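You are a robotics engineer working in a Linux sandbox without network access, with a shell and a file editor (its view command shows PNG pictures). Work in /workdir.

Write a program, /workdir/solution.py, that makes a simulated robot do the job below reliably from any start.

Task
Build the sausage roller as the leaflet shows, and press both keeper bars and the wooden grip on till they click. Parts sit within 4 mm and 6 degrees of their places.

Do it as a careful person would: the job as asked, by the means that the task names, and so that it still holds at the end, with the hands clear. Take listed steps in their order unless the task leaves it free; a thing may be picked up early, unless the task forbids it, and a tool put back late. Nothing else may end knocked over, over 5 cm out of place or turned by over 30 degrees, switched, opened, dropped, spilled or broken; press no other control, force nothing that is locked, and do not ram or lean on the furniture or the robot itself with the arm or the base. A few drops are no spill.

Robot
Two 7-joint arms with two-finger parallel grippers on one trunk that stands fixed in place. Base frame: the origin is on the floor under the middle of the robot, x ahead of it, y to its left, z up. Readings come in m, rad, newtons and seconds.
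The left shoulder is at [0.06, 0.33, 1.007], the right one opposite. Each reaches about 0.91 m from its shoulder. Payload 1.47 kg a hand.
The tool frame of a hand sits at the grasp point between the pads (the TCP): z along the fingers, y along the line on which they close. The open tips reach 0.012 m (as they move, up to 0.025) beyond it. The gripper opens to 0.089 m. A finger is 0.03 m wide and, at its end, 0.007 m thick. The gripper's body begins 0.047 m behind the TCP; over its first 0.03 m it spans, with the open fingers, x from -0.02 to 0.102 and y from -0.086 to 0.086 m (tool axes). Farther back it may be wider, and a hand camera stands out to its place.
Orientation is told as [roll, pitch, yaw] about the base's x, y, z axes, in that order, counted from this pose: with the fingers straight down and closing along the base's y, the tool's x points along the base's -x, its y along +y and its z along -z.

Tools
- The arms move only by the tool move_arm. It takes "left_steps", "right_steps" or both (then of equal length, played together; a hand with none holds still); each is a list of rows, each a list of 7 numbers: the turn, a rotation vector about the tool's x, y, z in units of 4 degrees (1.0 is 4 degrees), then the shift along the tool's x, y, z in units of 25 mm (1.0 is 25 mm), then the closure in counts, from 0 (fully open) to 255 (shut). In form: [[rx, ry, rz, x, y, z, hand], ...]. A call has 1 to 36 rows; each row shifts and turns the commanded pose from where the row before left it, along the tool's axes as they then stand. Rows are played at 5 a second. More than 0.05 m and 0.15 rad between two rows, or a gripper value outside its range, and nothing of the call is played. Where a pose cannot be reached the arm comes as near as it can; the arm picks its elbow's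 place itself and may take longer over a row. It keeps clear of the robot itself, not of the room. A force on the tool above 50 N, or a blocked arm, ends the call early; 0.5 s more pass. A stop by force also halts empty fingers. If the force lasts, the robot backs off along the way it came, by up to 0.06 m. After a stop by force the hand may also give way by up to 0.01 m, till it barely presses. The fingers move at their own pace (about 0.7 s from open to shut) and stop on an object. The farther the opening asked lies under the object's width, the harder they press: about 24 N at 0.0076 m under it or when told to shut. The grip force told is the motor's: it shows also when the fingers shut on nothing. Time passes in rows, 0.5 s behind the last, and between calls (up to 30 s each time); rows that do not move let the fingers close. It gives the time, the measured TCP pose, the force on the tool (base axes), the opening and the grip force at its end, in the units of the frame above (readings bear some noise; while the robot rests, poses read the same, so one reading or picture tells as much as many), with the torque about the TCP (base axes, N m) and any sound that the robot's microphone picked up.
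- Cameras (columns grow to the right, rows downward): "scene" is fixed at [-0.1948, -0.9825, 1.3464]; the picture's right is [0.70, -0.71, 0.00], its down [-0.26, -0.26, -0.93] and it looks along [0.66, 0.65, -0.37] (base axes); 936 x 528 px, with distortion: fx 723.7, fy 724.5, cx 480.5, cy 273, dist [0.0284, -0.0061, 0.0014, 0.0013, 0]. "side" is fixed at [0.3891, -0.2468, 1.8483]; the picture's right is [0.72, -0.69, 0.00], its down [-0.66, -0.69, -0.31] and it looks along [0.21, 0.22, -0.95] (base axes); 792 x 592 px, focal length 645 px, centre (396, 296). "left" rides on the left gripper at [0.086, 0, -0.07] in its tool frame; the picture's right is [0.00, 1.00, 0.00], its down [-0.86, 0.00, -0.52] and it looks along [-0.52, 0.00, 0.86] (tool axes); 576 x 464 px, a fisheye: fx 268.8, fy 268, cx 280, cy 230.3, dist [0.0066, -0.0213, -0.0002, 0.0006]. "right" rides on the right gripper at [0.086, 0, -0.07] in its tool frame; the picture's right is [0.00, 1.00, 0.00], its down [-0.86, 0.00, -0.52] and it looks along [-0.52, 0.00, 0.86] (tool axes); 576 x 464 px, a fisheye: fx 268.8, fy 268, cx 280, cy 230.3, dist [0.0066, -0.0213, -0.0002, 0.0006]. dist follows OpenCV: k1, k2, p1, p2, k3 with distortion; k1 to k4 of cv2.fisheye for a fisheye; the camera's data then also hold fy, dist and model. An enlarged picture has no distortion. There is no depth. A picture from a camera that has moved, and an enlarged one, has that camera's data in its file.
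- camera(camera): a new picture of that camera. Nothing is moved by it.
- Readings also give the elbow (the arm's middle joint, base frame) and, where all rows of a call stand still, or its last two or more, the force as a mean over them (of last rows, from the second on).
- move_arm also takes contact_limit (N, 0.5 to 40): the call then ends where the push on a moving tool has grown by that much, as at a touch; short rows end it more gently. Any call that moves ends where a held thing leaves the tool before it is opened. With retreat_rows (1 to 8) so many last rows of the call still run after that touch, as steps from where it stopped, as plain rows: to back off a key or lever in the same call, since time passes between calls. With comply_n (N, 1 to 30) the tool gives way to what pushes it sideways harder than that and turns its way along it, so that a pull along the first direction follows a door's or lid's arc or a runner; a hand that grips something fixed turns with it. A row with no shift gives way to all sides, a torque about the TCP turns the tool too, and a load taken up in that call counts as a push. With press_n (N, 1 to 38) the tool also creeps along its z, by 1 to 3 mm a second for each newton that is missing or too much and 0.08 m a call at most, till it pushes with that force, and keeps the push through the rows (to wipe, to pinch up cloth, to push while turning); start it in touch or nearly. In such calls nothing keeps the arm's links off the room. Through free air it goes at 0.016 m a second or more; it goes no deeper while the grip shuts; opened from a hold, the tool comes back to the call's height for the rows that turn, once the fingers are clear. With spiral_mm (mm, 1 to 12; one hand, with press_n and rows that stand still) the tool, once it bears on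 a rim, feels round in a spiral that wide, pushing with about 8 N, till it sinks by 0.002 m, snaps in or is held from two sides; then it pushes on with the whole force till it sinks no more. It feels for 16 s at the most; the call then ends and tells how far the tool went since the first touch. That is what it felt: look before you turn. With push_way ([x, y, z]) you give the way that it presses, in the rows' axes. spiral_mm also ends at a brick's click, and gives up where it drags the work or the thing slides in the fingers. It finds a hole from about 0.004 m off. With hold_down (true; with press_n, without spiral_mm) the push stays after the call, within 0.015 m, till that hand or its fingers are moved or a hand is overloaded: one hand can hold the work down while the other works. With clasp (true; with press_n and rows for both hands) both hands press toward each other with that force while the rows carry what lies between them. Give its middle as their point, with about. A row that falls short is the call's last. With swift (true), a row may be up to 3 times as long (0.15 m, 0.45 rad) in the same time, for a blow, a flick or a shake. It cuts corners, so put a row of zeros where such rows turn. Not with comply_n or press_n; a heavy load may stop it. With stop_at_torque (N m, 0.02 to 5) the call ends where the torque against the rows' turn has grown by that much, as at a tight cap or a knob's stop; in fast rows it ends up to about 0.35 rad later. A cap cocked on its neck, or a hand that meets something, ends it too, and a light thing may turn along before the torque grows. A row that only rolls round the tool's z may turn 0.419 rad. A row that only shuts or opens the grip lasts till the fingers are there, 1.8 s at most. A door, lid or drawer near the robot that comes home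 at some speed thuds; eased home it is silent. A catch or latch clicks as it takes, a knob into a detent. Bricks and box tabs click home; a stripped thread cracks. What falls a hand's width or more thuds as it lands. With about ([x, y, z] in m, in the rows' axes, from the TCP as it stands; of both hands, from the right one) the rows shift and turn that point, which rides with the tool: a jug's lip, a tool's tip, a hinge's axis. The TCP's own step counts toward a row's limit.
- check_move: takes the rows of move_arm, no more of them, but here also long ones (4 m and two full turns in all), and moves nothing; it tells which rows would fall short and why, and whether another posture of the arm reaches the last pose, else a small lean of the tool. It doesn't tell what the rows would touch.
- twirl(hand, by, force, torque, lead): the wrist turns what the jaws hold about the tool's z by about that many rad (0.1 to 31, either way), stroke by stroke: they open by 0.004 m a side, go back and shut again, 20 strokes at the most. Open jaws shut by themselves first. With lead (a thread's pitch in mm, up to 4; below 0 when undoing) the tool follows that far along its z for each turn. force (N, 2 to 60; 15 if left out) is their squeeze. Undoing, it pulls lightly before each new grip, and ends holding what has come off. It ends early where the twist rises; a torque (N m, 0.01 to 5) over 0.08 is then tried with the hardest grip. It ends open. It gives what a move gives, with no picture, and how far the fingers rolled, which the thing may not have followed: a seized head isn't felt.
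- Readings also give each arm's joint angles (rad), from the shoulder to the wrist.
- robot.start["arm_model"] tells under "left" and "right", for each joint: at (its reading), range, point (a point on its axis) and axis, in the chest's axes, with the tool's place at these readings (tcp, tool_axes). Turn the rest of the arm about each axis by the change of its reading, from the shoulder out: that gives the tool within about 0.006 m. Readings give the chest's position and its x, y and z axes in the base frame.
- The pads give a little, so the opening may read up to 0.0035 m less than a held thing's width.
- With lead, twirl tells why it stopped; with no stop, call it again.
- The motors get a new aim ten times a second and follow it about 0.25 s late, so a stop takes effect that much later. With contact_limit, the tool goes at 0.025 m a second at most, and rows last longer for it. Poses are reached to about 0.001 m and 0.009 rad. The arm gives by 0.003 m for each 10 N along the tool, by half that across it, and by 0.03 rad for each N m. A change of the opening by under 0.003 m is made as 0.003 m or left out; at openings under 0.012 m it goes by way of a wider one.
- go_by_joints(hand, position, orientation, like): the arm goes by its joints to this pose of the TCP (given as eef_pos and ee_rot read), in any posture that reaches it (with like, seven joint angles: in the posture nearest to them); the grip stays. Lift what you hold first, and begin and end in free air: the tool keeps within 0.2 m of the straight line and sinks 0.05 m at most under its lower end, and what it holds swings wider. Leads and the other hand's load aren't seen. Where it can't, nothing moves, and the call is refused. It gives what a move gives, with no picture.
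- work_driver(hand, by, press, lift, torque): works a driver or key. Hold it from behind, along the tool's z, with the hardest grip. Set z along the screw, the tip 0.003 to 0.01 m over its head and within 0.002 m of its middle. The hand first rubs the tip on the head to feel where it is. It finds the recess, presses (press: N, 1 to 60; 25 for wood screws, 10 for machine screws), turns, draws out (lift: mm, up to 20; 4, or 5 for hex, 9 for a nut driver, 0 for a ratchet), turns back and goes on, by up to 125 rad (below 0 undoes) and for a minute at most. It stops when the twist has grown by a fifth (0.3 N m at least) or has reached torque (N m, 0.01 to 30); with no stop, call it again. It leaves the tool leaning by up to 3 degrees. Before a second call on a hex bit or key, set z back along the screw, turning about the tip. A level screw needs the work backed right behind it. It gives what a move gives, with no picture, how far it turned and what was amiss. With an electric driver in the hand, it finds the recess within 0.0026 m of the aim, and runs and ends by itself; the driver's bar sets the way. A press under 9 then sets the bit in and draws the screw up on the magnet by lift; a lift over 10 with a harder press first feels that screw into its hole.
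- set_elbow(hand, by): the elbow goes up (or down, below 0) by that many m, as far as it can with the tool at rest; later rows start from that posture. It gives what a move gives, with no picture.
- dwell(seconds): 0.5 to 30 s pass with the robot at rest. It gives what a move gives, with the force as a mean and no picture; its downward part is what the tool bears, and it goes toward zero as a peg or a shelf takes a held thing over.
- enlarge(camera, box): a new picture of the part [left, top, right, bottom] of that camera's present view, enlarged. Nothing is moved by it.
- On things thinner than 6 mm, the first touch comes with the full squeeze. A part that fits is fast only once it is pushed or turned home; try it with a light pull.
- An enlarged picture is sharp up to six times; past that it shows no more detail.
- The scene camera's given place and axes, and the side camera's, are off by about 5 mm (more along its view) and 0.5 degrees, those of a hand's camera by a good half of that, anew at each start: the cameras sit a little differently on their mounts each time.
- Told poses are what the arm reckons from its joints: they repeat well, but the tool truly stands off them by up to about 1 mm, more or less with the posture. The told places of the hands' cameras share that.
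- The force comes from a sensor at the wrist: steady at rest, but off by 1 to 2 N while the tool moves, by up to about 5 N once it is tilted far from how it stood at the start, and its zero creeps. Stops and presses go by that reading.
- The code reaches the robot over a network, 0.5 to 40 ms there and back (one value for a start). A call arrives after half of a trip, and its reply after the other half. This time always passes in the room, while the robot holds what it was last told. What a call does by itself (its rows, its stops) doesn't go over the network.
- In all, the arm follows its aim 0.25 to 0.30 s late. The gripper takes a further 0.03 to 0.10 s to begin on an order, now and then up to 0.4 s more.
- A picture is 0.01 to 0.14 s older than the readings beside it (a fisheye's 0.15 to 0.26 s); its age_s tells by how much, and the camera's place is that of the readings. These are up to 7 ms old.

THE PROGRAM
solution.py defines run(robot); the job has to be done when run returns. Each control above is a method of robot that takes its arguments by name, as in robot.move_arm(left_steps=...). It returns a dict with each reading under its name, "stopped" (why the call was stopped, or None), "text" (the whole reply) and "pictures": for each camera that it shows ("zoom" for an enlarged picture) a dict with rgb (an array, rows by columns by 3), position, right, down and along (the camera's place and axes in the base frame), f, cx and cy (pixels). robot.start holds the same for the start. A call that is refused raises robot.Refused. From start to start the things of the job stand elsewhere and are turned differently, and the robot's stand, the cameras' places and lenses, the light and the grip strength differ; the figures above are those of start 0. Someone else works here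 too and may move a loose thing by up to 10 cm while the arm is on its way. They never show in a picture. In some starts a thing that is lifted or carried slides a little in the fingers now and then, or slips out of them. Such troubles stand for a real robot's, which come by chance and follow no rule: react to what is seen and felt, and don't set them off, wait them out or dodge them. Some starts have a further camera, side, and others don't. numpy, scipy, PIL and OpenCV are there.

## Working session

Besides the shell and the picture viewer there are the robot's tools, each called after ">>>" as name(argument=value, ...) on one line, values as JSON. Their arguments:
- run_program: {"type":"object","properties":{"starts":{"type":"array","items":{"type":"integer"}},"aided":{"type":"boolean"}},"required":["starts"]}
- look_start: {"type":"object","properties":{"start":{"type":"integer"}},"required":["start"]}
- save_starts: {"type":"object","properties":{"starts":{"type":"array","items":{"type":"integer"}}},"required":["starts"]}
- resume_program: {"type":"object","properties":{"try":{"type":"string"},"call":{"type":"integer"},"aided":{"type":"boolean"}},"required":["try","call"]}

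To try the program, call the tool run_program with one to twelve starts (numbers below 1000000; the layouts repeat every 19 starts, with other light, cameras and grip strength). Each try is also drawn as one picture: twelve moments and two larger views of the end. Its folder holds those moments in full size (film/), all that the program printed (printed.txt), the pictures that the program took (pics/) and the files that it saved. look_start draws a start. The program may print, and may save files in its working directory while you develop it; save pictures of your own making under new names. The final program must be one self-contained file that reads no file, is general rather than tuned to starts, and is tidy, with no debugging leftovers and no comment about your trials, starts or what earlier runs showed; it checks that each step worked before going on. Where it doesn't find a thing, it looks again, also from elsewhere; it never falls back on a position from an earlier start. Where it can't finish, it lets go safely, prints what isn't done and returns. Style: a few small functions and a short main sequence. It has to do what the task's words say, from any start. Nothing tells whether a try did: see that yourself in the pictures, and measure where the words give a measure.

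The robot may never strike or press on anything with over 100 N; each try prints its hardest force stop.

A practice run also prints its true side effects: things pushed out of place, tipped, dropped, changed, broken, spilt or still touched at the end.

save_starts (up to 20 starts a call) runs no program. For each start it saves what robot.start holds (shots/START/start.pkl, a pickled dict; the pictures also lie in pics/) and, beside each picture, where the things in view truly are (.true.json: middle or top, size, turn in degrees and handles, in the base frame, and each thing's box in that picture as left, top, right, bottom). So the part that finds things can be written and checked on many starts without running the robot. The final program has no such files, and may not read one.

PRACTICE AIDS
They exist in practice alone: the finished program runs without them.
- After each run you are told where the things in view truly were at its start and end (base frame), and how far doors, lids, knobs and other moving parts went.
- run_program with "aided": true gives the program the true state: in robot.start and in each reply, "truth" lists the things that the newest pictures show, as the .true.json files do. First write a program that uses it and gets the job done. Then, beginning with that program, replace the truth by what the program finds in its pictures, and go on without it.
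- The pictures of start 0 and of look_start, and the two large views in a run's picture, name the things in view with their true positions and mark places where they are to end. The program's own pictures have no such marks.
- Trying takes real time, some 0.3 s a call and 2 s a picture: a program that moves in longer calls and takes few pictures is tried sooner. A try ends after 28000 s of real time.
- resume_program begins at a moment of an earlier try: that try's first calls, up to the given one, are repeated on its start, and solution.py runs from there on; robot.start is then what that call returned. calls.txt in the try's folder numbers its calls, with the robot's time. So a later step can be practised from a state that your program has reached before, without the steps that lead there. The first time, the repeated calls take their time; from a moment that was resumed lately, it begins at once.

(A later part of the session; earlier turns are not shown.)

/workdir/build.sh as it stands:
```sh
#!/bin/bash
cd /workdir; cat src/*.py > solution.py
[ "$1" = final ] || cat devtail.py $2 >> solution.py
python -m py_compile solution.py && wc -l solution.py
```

```bash
cd /workdir && cat src/f_job.py
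```

```text
# Handling

ENTRY = {"rail": 40, "roller": 12, "bar": 14, "grip": 24}
HELD = (3, 0.5, 3, 0.4, 3, 1)
SEEN_AGAIN = (3, 3, 0.5, 0.1, 0.1, 1)
ON_PEGS = (3, 1, 0.05, 0.1, 0.02, 0.7)
LAID = {"rail": [pose(20 * Z), pose(2 * Z, turn(90 * X))], "bar": [pose(7 * Z, turn(k * X)) for k in (0, 90, 180)],
        "roller": [pose(11 * Z)], "grip": [pose(13.3 * Z), pose(33 * Z, UPRIGHT)]}
ON_ITS_SIDE = pose([600, 0, TABLE + 110], turn(90 * Z) @ turn(90 * X))


def close_views(arm, kind, T, screens):
    """Pictures of a part at the hand: a whole one, and enlarged ones of its ends."""
    spots, size = ([T[:3, 3]], 100) if kind == "grip" else (carry(T, 0.88 * ends(kind)), 80)
    return [arm.look(screens), *(arm.look(screens, spot, size) for spot in spots)]


def ease(arm, *targets, limit=6):
    """Move slowly till something is touched. Gives how far above the last target the hand is."""
    arm.move(*targets, step=2.5, contact_limit=limit, rest=1)
    return (arm.T - targets[-1])[2, 3]


def make_way(bench, arm):
    """Send the other hand home unless it holds something, and this one too if its joints are wound up."""
    for other in bench.arms:
        if not other.kind and (other is not arm or abs(arm.joints[0]) > 100 or abs(arm.joints[2]) > 75):
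            other.park()


def pick(bench, part, plan, deeper=0, other_views=()):
    """Grasp a part after a close look at it, up to so much deeper than planned. Gives the plan as it then stands."""
    arm, others = plan.arm, bench.things(part)
    make_way(bench, arm)
    for _ in range(3):
        arm.open_to(plan.opening)
        arm.travel(plan.take @ pose(-45 * Z), 120, rest=3)
        seen = locate([*close_views(arm, part.kind, part.T, others + bench.hands(arm)), *other_views], part, others)
        if seen.score < SURE[part.kind] - 0.15:
            raise Trouble(f"a {part.kind} is not where it was seen")
        if seen.score > SURE[part.kind]:
            bench.doubted = [other for other in bench.doubted if other is not part]
        part.T, part.doubt, before = seen.T, seen.doubt, plan.take
        plan = plan_transfer([arm], part, plan.goal, others, bench.hands(arm), plan.waiting, plan.cost + 12)
        if plan is None:
            raise (Trouble if any(arm.kind for arm in bench.arms) else NewPlan)(f"a {part.kind} cannot be grasped")
        if norm(untwist(inv(before) @ plan.take)) < 20:
            break
    arm.open_to(plan.opening)
    arm.settle(plan.take @ pose(-30 * Z), [25 * Z], 0.8)
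    if part.kind == "rail" and plan.width > 4:
        deeper = max(deeper, 4)
    if ease(arm, plan.take @ pose(deeper * Z), limit=5) > 2.5 + deeper:
        bench.snags.append(Thing("snag", arm.T @ pose(tip_of(arm.width) * Z), shape=box_shape(3, arm.width / 2 + 7, 1)))
        raise Trouble(f"something is in the way of a {part.kind}")
    arm.grip(max(plan.width - 9, 0))
    if not arm.holds() or arm.width > plan.width + 4:
        raise Trouble(f"the grasp missed a {part.kind}")
    bench.loose = [other for other in bench.loose if other is not part]
    arm.kind, arm.origin = part.kind, [part.T] * (part.doubt == LYING)
    arm.grasp, arm.held = inv(plan.take) @ part.T, inv(arm.T) @ part.T
    return plan


def carry_to(bench, arm, target):
    """Lift the held part, and carry it so high that it clears everything even if it tips a little."""
    tips, girth = carry(arm.held, ends(arm.kind)), GIRTH[arm.kind] + CORE[arm.kind][1]
    hang = max((tips @ -T[2, :3]).max() for T in (arm.aim, target)) + 0.15 * norm(tips, axis=1).max()
    top = max([TABLE + 54, *(part.ends()[:, 2].max() for part in bench.loose)]) + 12 + hang + girth
    if stopped := arm.move(raised(arm.aim, 25), step=8, contact_limit=8):
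        let_go(arm, arm.width + 8)
        raise Trouble(f"a part did not come up ({stopped})")
    arm.travel(arm.drawn_in(raised(target, max(top - target[2, 3], 0))), top - TABLE, rest=1)
    arm.go(target, step=10, contact_limit=8, rest=3)


def let_go(arm, opening):
    arm.grip(opening)
    arm.kind = None
    arm.move(arm.aim @ pose(-45 * Z), step=10, rest=3)


def hand_over(bench, first, goal):
    """Bring the held part to the meeting place, where the other hand takes it. Gives that hand's plan."""
    giver = first.arm
    taker = bench.arms[giver is bench.arms[0]]
    carry_to(bench, giver, first.give)
    part = Thing(giver.kind, giver.T @ giver.held, FREE)
    views = close_views(giver, part.kind, part.T, [])
    with suppress(Trouble):
        part.T = find_held(giver, views).T
    plan = plan_transfer([taker], part, goal, bench.things(), bench.hands(taker), limit=30)
    if plan is None:
        raise Trouble(f"a {part.kind} cannot be handed over")
    plan = pick(bench, part, plan, other_views=views)
    let_go(giver, giver.width + 12)
    giver.park()
    return plan


def fetch(bench, part, plan, goal):
    """Take a part, by way of the other hand if the plan says so. Gives the plan of the hand that then has it."""
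    plan = pick(bench, part, plan)
    return plan if plan.goal is goal else hand_over(bench, plan, goal)


def best_place(bench, arm, places, lift, avoided):
    """Of these places for the held part the best that has room: its cost, the tool's pose and the opening."""
    kind, best = arm.kind, (40, None, None)
    for place in places:
        tools = raised(place, lift) @ likenesses(kind) @ inv(arm.held)
        efforts = arm.effort(tools)
        if efforts.min() < best[0] and not overlaps(Thing(kind, place), avoided, 10):
            efforts += 6 * overlaps(Thing(kind, raised(place, 4)), bench.trays, 3)
            cost, T, opening = stance(tools, efforts, arm.width, bench.things(), (8, 4, 2.5), best[0])
            best = best if T is None else (cost, raised(T, -lift), opening)
    return best


def places_for(bench, arm):
    """Where the held part may be laid, the best first: back where it lay, or on a free spot, turned any way."""
    taken = bench.built() + bench.loose + bench.snags
    grid = spots((640, 600, 680, 720), np.arange(150, 500, 25) * arm.outward)
    floors = [*(pose([*spot, bench.support(spot)]) for spot in grid),
              *(tray.T @ pose([0, y, 4]) for tray in bench.trays for y in range(-100, 101, 25))]
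    for lift in (5, 15, 50):
        options = [best_place(bench, arm, [floor @ spun(yaw * Z) @ rest for floor in floors], lift, taken)
                   for yaw, rest in product(range(0, 360, 45), LAID[arm.kind])]
        options = [best_place(bench, arm, arm.origin, lift, []), *sorted(options, key=lambda option: option[0])]
        if options := [(T, opening) for _, T, opening in options if T is not None]:
            return options
    raise Trouble(f"there is no place for a {arm.kind}")


def set_down(bench, arm, goal=None):
    """Lay the held part down, if possible so that it can go from there to its goal."""
    kind, options = arm.kind, places_for(bench, arm)
    T, opening = next((option for option in options[:8] if goal is None
                       or plan_route(bench.arms, Thing(kind, option[0] @ arm.held), goal, bench.things())), options[0])
    carry_to(bench, arm, raised(T, 30))
    ease(arm, raised(T, -3), limit=4)
    let_go(arm, opening)
    bench.loose.append(Thing(kind, T @ arm.held, LYING))


def tips_on(spot, axes):
    """The tool pose that sets the lowest corner of the shut fingers on a spot."""
    return pose(spot, axes) @ pose([14 * np.sign(axes[2, 0].round(2)), 0, -tip_of(0)])


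def bear_down(arm, force, way=0 * X, **options):
    """Press straight down with this force, at a standstill or while going some way."""
    arm.move(pose(way) @ arm.aim, step=2.5, rest=7, press_n=force, push_way=(-Z @ arm.T[:3, :3]).tolist(), **options)


def back_off(arm):
    arm.move(raised(arm.aim, 45), step=6, rest=3)
    arm.aim = arm.T


def drag(bench, part, way):
    """Draw a part along under the tips of the shut fingers."""
    top = raised(part.T, GIRTH[part.kind] + 3)[:3, 3]
    poses = np.array([tips_on(top, pointing(0, lean, yaw)) for lean, yaw in product((0, 20, 40), range(0, 360, 20))])
    (_, T, _), arm = min(((stance(poses, arm.effort(poses), 0, bench.things(part), (2.5,), 40), arm)
                          for arm in bench.arms), key=lambda option: option[0][0])
    if T is None:
        raise Trouble(f"a {part.kind} is out of reach")
    make_way(bench, arm)
    arm.open_to(0)
    arm.travel(raised(T, 30), 120, rest=3)
    ease(arm, raised(T, -7), limit=3)
    bear_down(arm, 5, way)
    back_off(arm)


def slide(bench, thing, way):
    """Slide a thing some way, in a pinch if there is room for one."""
    if plan := plan_transfer(bench.arms, thing, thing.T, bench.things(thing), limit=45):
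        arm = pick(bench, thing, plan, deeper=6).arm
        arm.kind = None
        arm.move(pose(way + Z) @ arm.aim, step=2.5, contact_limit=20, rest=2)
        let_go(arm, arm.width + 5)
    elif thing.kind in PARTS:
        drag(bench, thing, way)
    bench.surveyed = False


def way_out(bench, part):
    """The way to slide a part so that it can be grasped; if none shows, a long one toward the middle of the reach."""
    kind, others, best = part.kind, bench.things(part), (99, -20 * X)
    fixed = [thing for thing in others if thing not in bench.loose]
    for yaw in range(0, 360, 45):
        way, toll = heading(part.T) @ turn(yaw * Z) @ X, 0
        for distance in range(3, 100, 3):
            moved = Thing(kind, pose(distance * way) @ part.T)
            if overlaps(moved, fixed, -0.5) or way[0] < 0 and moved.T[0, 3] < bench.frame.T[0, 3] - 90:
                break
            toll = max(toll, 6 * overlaps(moved, others, -0.5))
            if distance >= 9 and (distance < 21 or distance % 9 == 0):
                plan = plan_transfer(bench.arms, moved, moved.T, others, limit=min(best[0] - toll - distance / 20, 20))
                cost = plan.cost + distance / 20 if plan else 40 + (abs(moved.T[0, 3] - 640) - min(distance, 50)) / 20
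                best = min(best, (cost + toll, distance * way), key=lambda option: option[0])
    return best[1]


def shift(bench, part, goal):
    """Move a part that cannot go to its goal from where it lies: turn it on its side, lay it elsewhere or slide it."""
    others, upside_down = bench.things(part), part.kind == "bar" and part.T[2, 2] < -0.7
    if upside_down and (plan := plan_route(bench.arms, part, ON_ITS_SIDE, others)):
        arm = fetch(bench, part, plan, ON_ITS_SIDE).arm
    elif plan := plan_transfer(bench.arms, part, part.T, others):
        arm = pick(bench, part, plan).arm
    else:
        return slide(bench, part, way_out(bench, part))
    arm.origin = []
    set_down(bench, arm, goal)


# Assembling

def find_held(arm, views):
    """Where the held part is; it may have slid or turned in the fingers, but only along their pads."""
    held = twist(untwist(arm.held @ inv(arm.grasp)) * [1, 0, 1, 0, 1, 0]) @ arm.grasp
    kind, best = arm.kind, Thing(arm.kind, arm.T @ held, score=0)
    for sink, tilt, slid in product((0, 8), (0, *both(8, 16)), (0, *both(5, 10))):
        start = arm.T @ pose((sink + 15) * Z, turn(tilt * Y)) @ pose(-15 * Z) @ held @ pose(slid * X)
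        part = fit(views, kind, fit(views, kind, start, HELD, arm.T[:3, :3]).T, HELD, arm.T[:3, :3])
        part.score = evidence(views, part)
        best = part if part.score > best.score + 0.02 else best
        if best.score > {"bar": 0.75, "grip": 0.8}.get(kind, 0.68):
            break
    if best.score < 0.5:
        raise Trouble(f"the held {kind} is not seen")
    arm.held = inv(arm.T) @ best.T
    return best


def astray(bench, views, part, place):
    """How far the part's ends are off a place in the frame's axes, with the frame seen anew: across, and up."""
    frame = fit([view.behind([part, *bench.built()[1:]]) for view in views], "frame", level(bench.frame.T), SEEN_AGAIN)
    if frame.score < 0.55:
        raise Trouble("the frame is not where it was seen")
    bench.frame.T = frame.T
    off = part.ends() - carry(frame.T @ place, ends(part.kind))
    return norm(off[:, :2], axis=1).max(), off[:, 2].max()


def align(bench, arm, kind, place):
    """Bring the held part to a place in the frame's axes, by sight."""
    for attempt in range(4):
        views = close_views(arm, kind, arm.T @ arm.held, [])
        miss, _ = astray(bench, views, find_held(arm, views), place)
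        if miss > 0.6 or not attempt:
            arm.settle(bench.frame.T @ place @ inv(arm.held), carry(arm.held, ends(kind)))
        if attempt and miss < 1.5:
            break


def is_seated(bench, arm, kind, seat):
    """Whether the hand's camera shows a part in the seat."""
    views = close_views(arm, kind, bench.frame.T @ seat, [])
    part = fit(views, kind, bench.frame.T @ seat, (2, 2, 2, 1, 1, 1))
    across, up = astray(bench, views, part, seat)
    return part.score > 0.5 and across < (7 if kind == "bar" else 3.5) and up < 7


def slanted(end, back, height, angle):
    """A rail's pose against its seat, with the foot of one end drawn back and raised, and the other end higher."""
    foot = np.array([109.5 * end, 0, -20])
    return pose(foot + [-back * end, 0, height], turn(angle * end * Y)) @ pose(-foot)


def enter_rail(bench, arm, seat, overshoot):
    """One end goes into its slot first and up against the post; then the other end has room."""
    end = np.sign(arm.held[0, 0])
    align(bench, arm, "rail", seat @ slanted(end, 3, 46, 3))
    start = arm.aim @ arm.held @ inv(slanted(end, 3, 46, 3))
    stages = [(3, 35, 3), (-overshoot, 35, 3), (-overshoot, 35, 1.5), (-overshoot, 35, 0), (0.4, 30, 0), (0.4, 1, 0)]
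    return ease(arm, *(start @ slanted(end, *stage) @ inv(arm.held) for stage in stages))


def lower(bench, arm, kind, place):
    """Come straight down to a place. Gives how far above it the part stops."""
    align(bench, arm, kind, raised(place, ENTRY[kind] + 5))
    return ease(arm, raised(arm.aim, -ENTRY[kind] - 4.5))


def enter_bar(bench, arm, seat):
    """Pictures tell a bar's height badly, and with it its place lengthwise. So it is first set on top of its pegs,
    beside the holes, where it lies level at a known height."""
    lower(bench, arm, "bar", seat @ pose(4 * Y))
    T = arm.T @ arm.held
    views = close_views(arm, "bar", T, [])
    astray(bench, views, Thing("bar", T), seat)
    T = pose([*T[:2, 3], (bench.frame.T @ seat)[2, 3] + 10], heading(T))
    T = by_holes(views, fit(views, "bar", T, ON_PEGS, heading(T)).T, T)
    arm.held = inv(arm.T) @ pose(T[:3, 3], heading(T))
    arm.settle(bench.frame.T @ raised(seat, 14) @ inv(arm.held), carry(arm.held, ends("bar")))
    return ease(arm, raised(arm.aim, -13))


def insert(bench, arm, kind, seat):
    """Lower the held part into its seat; where it catches, lift it and try a little to one side."""
    sideways = heading(arm.aim)[:, int(kind == "rail")] @ bench.frame.T[:3, :3]
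    for attempt, offset in enumerate((0, 0, *both(1.2, 2.2))):
        place = pose(offset * sideways) @ seat
        if kind == "rail":
            short = enter_rail(bench, arm, place, 0.7 if attempt else 0.2)
        else:
            short = enter_bar(bench, arm, place) if kind == "bar" else lower(bench, arm, kind, place)
        if short < (8 if kind == "grip" else 4) and is_seated(bench, arm, kind, seat):
            return
        arm.go(raised(arm.aim, ENTRY[kind] + 10 - short), step=5, rest=3)
    raise Trouble(f"a {kind} does not go into its seat")


def press_home(arm, part):
    """Press straight down on a part's middle with the shut fingers till there is a click, unless it stands too high."""
    touch = tips_on(raised(part.T, 7 if part.kind == "bar" else 33)[:3, 3], arm.aim[:3, :3])
    arm.grip(0)
    arm.settle(raised(touch, 22), [25 * Z], 1)
    if ease(arm, touch, limit=3) > (4 if part.kind == "bar" else 10) and not arm.clicked:
        raise Trouble(f"a {part.kind} stands too high to be pressed")
    for force in (24, 32):
        if not arm.clicked:
            bear_down(arm, force, comply_n=3)
    back_off(arm)


def in_frame(bench, part):
    return (abs(carry(inv(bench.frame.T), part.core())[:, :2]) < [100, 130]).all(1).any()


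def choose(bench, kind, goal):
    """A loose part for a goal and its first transfer. Gives None where something had to be moved first."""
    parts = sorted((part for part in bench.loose if part.kind == kind or in_frame(bench, part)),
                   key=lambda part: (part.score < SURE[part.kind], not in_frame(bench, part),
                                     -round(part.T[2, 3] / 15), part.T[0, 3]))
    if not parts:
        raise Trouble(f"no {kind} was found")
    awkward = 2.5 if kind in ("rail", "bar") and not bench.drawn_near else 30
    if not plan_transfer(bench.arms, Thing(kind, goal), goal, bench.built(), limit=awkward):
        bench.drawn_near = True
        return slide(bench, bench.frame, -30 * X)
    for part in parts[:1] if in_frame(bench, parts[0]) else parts:
        if plan := part.kind == kind and plan_route(bench.arms, part, goal, bench.things(part)):
            bench.doubted.append(part)
            return part, plan
    bench.doubted.append(parts[0])
    return shift(bench, parts[0], goal if parts[0].kind == kind else None)


def install(bench, kind):
    """Put a part of this kind into the farthest seat that lacks one, or take a step toward that."""
    shoulder = bench.arms[kind == "roller"].shoulder
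    index = max(bench.missing(kind), key=lambda seat: norm(bench.seated(seat).T[:3, 3] - shoulder))
    goal = bench.seated(index).T
    if not (choice := choose(bench, kind, goal)):
        return
    plan = fetch(bench, *choice, goal)
    arm, options = plan.arm, goal @ likenesses(kind)
    seat = inv(bench.frame.T) @ options[np.argmin(norm((options - plan.give @ arm.held)[:, :3, :3], axis=(1, 2)))]
    carry_to(bench, arm, raised(plan.give, ENTRY[kind] + 14))
    arm.clicked = False
    insert(bench, arm, kind, seat)
    let_go(arm, plan.release)
    if not is_seated(bench, arm, kind, seat):
        raise Trouble(f"a {kind} did not stay in its seat")
    if kind in ("bar", "grip"):
        press_home(arm, bench.seated(index))
        if not arm.clicked:  # A bar looks the same upside down, but clicks only one way up.
            return bench.loose.append(Thing(kind, bench.seated(index).T @ spun(180 * X * (kind == "bar")), LYING))
    bench.filled.append(index)


def withdraw(bench):
    """Set down whatever is held, and bring both hands home."""
    for arm in sorted(bench.arms, key=lambda arm: bool(arm.kind)):
        arm.play([], rest=1)
        if arm.kind and arm.holds():
            set_down(bench, arm)
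        elif arm.T[2, 3] < TABLE + 150:
            let_go(arm, arm.width + 8)
        arm.kind = None
        arm.park()


def run(robot):
    bench, stages = Bench(robot), []
    while bench.missing(*PARTS) and stages.count(len(bench.filled)) < 14:
        stages.append(len(bench.filled))
        try:
            if not bench.surveyed:
                withdraw(bench)
                survey(bench)
            with suppress(NewPlan):
                install(bench, bench.due())
        except (Trouble, robot.Refused) as trouble:
            print(f"Looking again: {trouble}")
            bench.surveyed = False
    for _ in range(3):
        with suppress(Trouble, robot.Refused):
            withdraw(bench)
            break
    todo = ", ".join(SEATS[seat][0] for seat in bench.missing(*PARTS))
    print(f"Not fitted: {todo}." if todo else "The sausage roller is built.")
```

```bash
cd /workdir && cp -r src src_030 && ./build.sh final; cat devtail.py
```

```text
1535 solution.py


# ---- development only
import pickle, time, traceback, os
np.set_printoptions(suppress=True, linewidth=200, precision=2)
_log = None; _n = [0]; _bench = [None]
def note(*a):
    global _log
    if _log is None: _log = open('log.txt', 'w')
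    print(*a, file=_log, flush=True)
def _p(T): return '(%.1f,%.1f,%.1f|%.1f,%.1f,%.1f)' % (*T[:3, 3], *Rotation.from_matrix(T[:3, :3]).as_euler('xyz', degrees=True))
def _t(T): return '(%.1f,%.1f,%.1f|%.1f,%.1f,%.1f)' % (*T[:3, 3], *angles_of(T))
class _Robot:
    def __init__(s, r): s.r, s.start, s.Refused, s.last = r, r.start, r.Refused, r.start
    def __getattr__(s, name):
        def call(**kw):
            _n[0] += 1
            if _n[0] > 1300: raise RuntimeError('too many calls')
            rep = s.last = getattr(s.r, name)(**kw)
            if name not in ('camera', 'enlarge', 'check_move'):
                side = 'left' if 'left_steps' in kw or kw.get('hand') == 'left' else 'right'
                T = pose(1000 * np.array(rep[side + '_eef_pos']), pointing(*np.degrees(rep[side + '_ee_rot'])))
                extra = {k: v for k, v in rep.items() if not k.startswith(('left', 'right', 'chest', 'stopped')) and k not in ('t', 'text', 'pictures', 'truth', 'stopped')}
                lines = [l for l in rep['text'].split('\n') if l.strip() and not l.startswith(('left', 'right', 'chest', 't:', 'stopped'))]
                note('  #%d t%.0f %s n%d %s w%.1f F%s' % (_n[0], rep['t'], side[0], len(kw.get(side + '_steps', [])), _t(T), 1000 * rep[side + '_grip_width'], np.round(rep[side + '_force'], 1)), 'q' + ','.join('%d' % q for q in np.degrees(rep[side + '_joint angles'])),
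                     ' '.join(k[:5] + str(v) for k, v in kw.items() if 'steps' not in k), (rep['stopped'] or '').replace("the force on the tool changed by as much as was asked; the commanded pose now lies on the row's line, as far along as the tool got", 'TOUCH'), extra or '', ' | '.join(lines)[:300])
            return rep
        return call
View.n = 0
_look = Arm.look
def _look2(self, screens=(), around=None, size=None):
    v = _look(self, screens, around, size); v.n = _n[0]
    pickle.dump(dict(v.data, T=self.T, width=self.width, mount=self.mount, screens=[(t.kind, t.T) for t in screens], truth=self.robot.last.get('truth')), open('v%03d.pkl' % _n[0], 'wb'))
    return v
Arm.look = _look2
_fit = fit; _quiet = [0]; _fits = []
def fit(views, kind, T, *a, **k):
    r = _fit(views, kind, T, *a, **k)
    if not _quiet[0]:
        note('    fit', [v.n for v in views], kind, _p(r.T), 'moved', untwist(inv(T) @ r.T), '%.2f' % r.score)
        _fits.append(([v.n for v in views], kind, T, r.T)); pickle.dump(_fits, open('fits.pkl', 'wb'))
    return r
_refit = refit
def refit(views, kind, T, *a, **k):
    _quiet[0] += 1; r = _refit(views, kind, T, *a, **k); _quiet[0] -= 1
    if not _quiet[0]:
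        note('    refit', [v.n for v in views], kind, _p(r.T), 'moved', untwist(inv(T) @ r.T), '%.2f' % r.score)
        _fits.append(([v.n for v in views], kind, T, r.T)); pickle.dump(_fits, open('fits.pkl', 'wb'))
    return r
_detect = detect
def detect(bench, view, *a, **k):
    _quiet[0] += 1; r = _detect(bench, view, *a, **k); _quiet[0] -= 1
    note('    detect', view.n, *a, ' '.join('(%.0f,%.0f,%.0f|%.0f)%.2f' % (*t.T[:3, 3], bearing(t.T[:3, 0]), t.score) for t in r[:7]))
    return r
_locate = locate
def locate(views, part, things):
    _quiet[0] += 1; r = _locate(views, part, things); _quiet[0] -= 1
    note('    locate', [v.n for v in views], part.kind, _p(r.T), 'from', _p(part.T), '%.2f' % r.score, 'P' * (r.doubt == PERCHED))
    _fits.append(([v.n for v in views], part.kind, part.T, r.T)); pickle.dump(_fits, open('fits.pkl', 'wb'))
    return r
_evidence = evidence
def evidence(views, part):
    r = _evidence(views, part)
    if not _quiet[0]: note('    evidence %.2f' % r)
    return r
_astray = astray
def astray(*a):
    r = _astray(*a); note('    astray %.1f %.1f' % r); return r
_ease = ease
def ease(*a, **k):
    r = _ease(*a, **k); note('    short %.1f' % r); return r
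_init = Trouble.__init__
def _tr(self, *a): note('TROUBLE', *a); _init(self, *a)
Trouble.__init__ = _tr
def _wrap(name):
    f = globals()[name]
    def g(*a, **k):
        note(name.upper(), *[x for x in a if isinstance(x, (str, int, float))], *[x.kind + _p(x.T) for x in a if isinstance(x, Thing)], '#%d' % _n[0])
        if a and isinstance(a[0], Bench):
            b = a[0]
            pickle.dump(dict(frame=b.frame and b.frame.T, trays=[(t.kind, t.T) for t in b.trays], loose=[(t.kind, t.T, t.doubt, t.score) for t in b.loose], filled=b.filled, mounts=[m.mount for m in b.arms], arms=[(m.kind, m.held, m.origin, m.closure) for m in b.arms], truth=b.arms[0].robot.last.get('truth')), open('state%03d.pkl' % _n[0], 'wb'))
        r = f(*a, **k)
        if name == 'survey': note('LOOSE', b.filled, *['%s%s%.2f%s' % (x.kind, _p(x.T), x.score, 'P' * (x.doubt == PERCHED)) for x in b.loose])
        return r
    globals()[name] = g
for _name in ('install', 'pick', 'align', 'let_go', 'calibrate', 'scan', 'set_down', 'hand_over', 'slide', 'drag', 'review_rollers', 'shift', 'is_seated', 'enter_bar', 'press_home', 'withdraw', 'survey'):
    _wrap(_name)
_run = run
def run(robot):
    t = time.process_time()
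    try: _run(_Robot(robot))
    except Exception as e:
        note(traceback.format_exc()); print('EXC', repr(e))
    print('calls', _n[0], 'cpu %.0f' % (time.process_time() - t))
```

>>> run_program(starts=[100,101])

```text
start 100: the program ran to its end; ended at 625 s after 405 calls; force stops 0; side effects: none; picture: runs/030_start100/film.png
truly, at the start (base frame, m): sausage roller frame middle [0.714, 0.001, 0.767], turned 84.0 degrees; notched side rail middle [0.701, 0.389, 0.764], turned 4.0 degrees; notched side rail middle [0.704, 0.344, 0.764], turned 4.0 degrees; steel roller middle [0.607, -0.276, 0.755], turned -92.0 degrees; steel roller middle [0.659, -0.277, 0.755], turned -92.0 degrees; steel roller middle [0.711, -0.279, 0.755], turned -92.0 degrees; steel roller middle [0.763, -0.281, 0.755], turned -92.0 degrees; steel roller middle [0.815, -0.283, 0.755], turned -92.0 degrees; black keeper bar middle [0.707, 0.299, 0.751], turned -86.0 degrees; black keeper bar middle [0.71, 0.254, 0.751], turned -86.0 degrees; wooden roller grip middle [0.605, 0.206, 0.758], turned 33.0 degrees
truly, at the end (base frame, m): sausage roller frame middle [0.714, 0.001, 0.767], turned 84.0 degrees; notched side rail middle [0.702, -0.106, 0.765], turned -6.0 degrees; notched side rail middle [0.72, 0.057, 0.765], turned -6.0 degrees; steel roller middle [0.791, -0.033, 0.776], turned -96.0 degrees; steel roller middle [0.75, -0.03, 0.776], turned -96.0 degrees; steel roller middle [0.712, -0.024, 0.776], turned -96.0 degrees; steel roller middle [0.672, -0.02, 0.776], turned -96.0 degrees; steel roller middle [0.632, -0.016, 0.776], turned -96.0 degrees; black keeper bar middle [0.702, -0.106, 0.792], turned -96.0 degrees; black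 keeper bar middle [0.72, 0.057, 0.792], turned -96.0 degrees; wooden roller grip middle [0.725, 0.105, 0.779], turned 68.0 degrees; roller rail tray middle [0.707, 0.296, 0.751], turned -86.0 degrees; roller tray middle [0.714, -0.28, 0.747], turned -92.0 degrees
The sausage roller is built.

start 101: the program ran to its end; ended at 572 s after 373 calls; force stops 0; side effects: none; picture: runs/030_start101/film.png
truly, at the start (base frame, m): sausage roller frame middle [0.681, 0.031, 0.767], turned -88.0 degrees; notched side rail middle [0.655, 0.493, 0.764], turned 2.0 degrees; notched side rail middle [0.656, 0.448, 0.764], turned 2.0 degrees; steel roller middle [0.56, -0.252, 0.755], turned -96.0 degrees; steel roller middle [0.612, -0.258, 0.755], turned -96.0 degrees; steel roller middle [0.663, -0.264, 0.755], turned -96.0 degrees; steel roller middle [0.715, -0.269, 0.755], turned -96.0 degrees; steel roller middle [0.767, -0.275, 0.755], turned -96.0 degrees; black keeper bar middle [0.658, 0.403, 0.751], turned -88.0 degrees; black keeper bar middle [0.659, 0.358, 0.751], turned -88.0 degrees; wooden roller grip middle [0.755, 0.196, 0.754], turned 176.0 degrees
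truly, at the end (base frame, m): sausage roller frame middle [0.682, 0.031, 0.767], turned -88.0 degrees; notched side rail middle [0.684, -0.025, 0.765], turned 2.0 degrees; notched side rail middle [0.677, 0.139, 0.765], turned 2.0 degrees; steel roller middle [0.76, 0.06, 0.776], turned -88.0 degrees; steel roller middle [0.72, 0.059, 0.776], turned -88.0 degrees; steel roller middle [0.68, 0.058, 0.776], turned -87.0 degrees; steel roller middle [0.641, 0.055, 0.776], turned -88.0 degrees; steel roller middle [0.601, 0.054, 0.776], turned -88.0 degrees; black keeper bar middle [0.684, -0.025, 0.792], turned -88.0 degrees; black keeper bar middle [0.677, 0.139, 0.792], turned -88.0 degrees; wooden roller grip middle [0.686, -0.073, 0.779], turned 32.0 degrees; roller rail tray middle [0.658, 0.399, 0.751], turned -88.0 degrees; roller tray middle [0.666, -0.264, 0.747], turned -96.0 degrees
The sausage roller is built.
```

View /workdir/runs/030_start100/film.png

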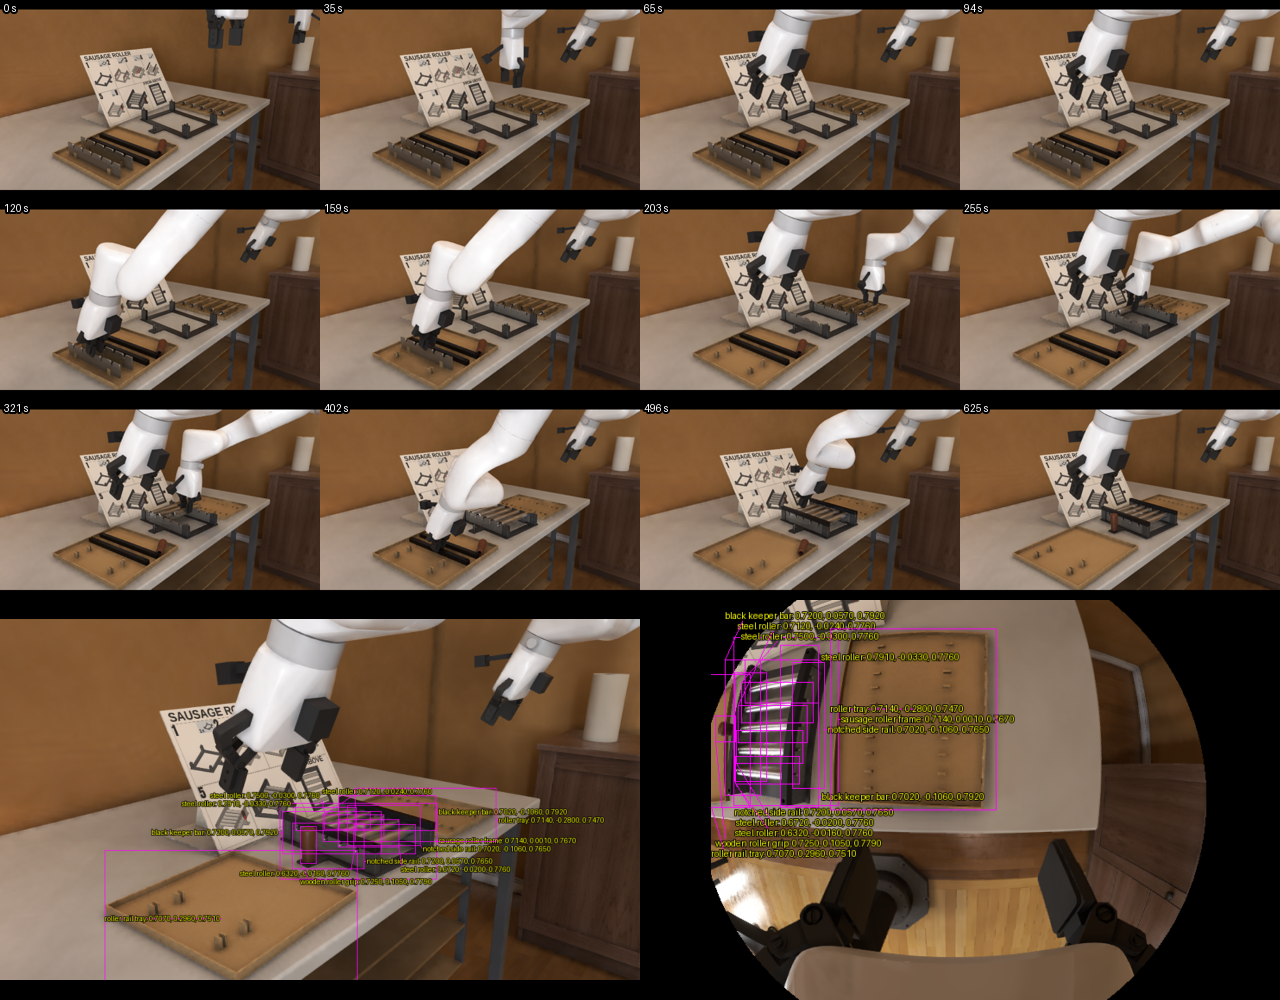

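```bash
cd /workdir && ls runs/030_start100 runs/030_start100/film | head -40; head -c 1500 runs/030_start100/calls.txt; ls start0 start0/pics
```

```text
runs/030_start100:
calls.txt
film
film.png
pics
printed.txt
solution.py

runs/030_start100/film:
00_0s.png
01_35s.png
02_65s.png
03_94s.png
04_120s.png
05_159s.png
06_203s.png
07_255s.png
08_321s.png
09_402s.png
10_496s.png
11_625s.png
1 0.8 s move_arm
2 1.6 s move_arm
3 8.3 s move_arm
4 9.1 s move_arm
5 9.8 s move_arm
6 16.6 s move_arm
7 16.6 s camera
8 19.6 s move_arm
9 19.6 s camera
10 29.0 s move_arm
11 29.0 s camera
12 35.2 s move_arm
13 35.2 s camera
14 35.9 s move_arm
15 39.5 s move_arm
16 40.4 s camera
17 43.3 s move_arm
18 43.3 s camera
19 54.0 s move_arm
20 54.0 s camera
21 60.1 s move_arm
22 60.1 s camera
23 60.9 s move_arm
24 64.5 s move_arm
25 65.4 s camera
26 65.4 s camera
27 72.8 s move_arm
28 72.8 s camera
29 82.1 s move_arm
30 82.1 s camera
31 86.0 s enlarge
32 88.2 s enlarge
33 91.1 s enlarge
34 92.4 s enlarge
35 93.7 s enlarge
36 95.8 s enlarge
37 97.2 s enlarge
38 99.4 s enlarge
39 102.6 s move_arm
40 102.6 s camera
41 103.5 s enlarge
42 104.7 s enlarge
43 106.1 s enlarge
44 107.6 s enlarge
45 109.1 s enlarge
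46 113.2 s move_arm
47 113.2 s camera
48 113.2 s enlarge
49 113.2 s enlarge
50 120.5 s move_arm
51 121.6 s move_arm
52 124.8 s move_arm
53 126.3 s move_arm
54 127.9 s move_arm
55 132.0 s move_arm
56 134.2 s move_arm
57 134.2 s camera
58 134.2 s enlarge
59 134.2 s enlarge
60 135.8 s move_arm
61 135.8 s camera
62 135.8 s enlarge
63 135.8 s enlarge
64 142.2 s move_arm
65 142.2 s camera
66 142.2 s enlarge
67 142.2 s enlarge
68 143.7 s move_arm
69 145.9 s move_arm
70 145.9 s camera
71 145.9 s enlarge
72 145.9 s enlarge
73 150.7 s move_arm
74 150.7 s camera
75 150.7 s enlarge
76 150.7 s enlarge
77 158.8 s move_arm
78 162.1 s move_arm
79 163.2 s move_arm
80 164.8 s move_arm
81 167.9 s movestart0:
pics

start0/pics:
000_left.json
000_left.png
000_right.json
000_right.png
000_scene.json
000_scene.png
000_side.json
000_side.png
```

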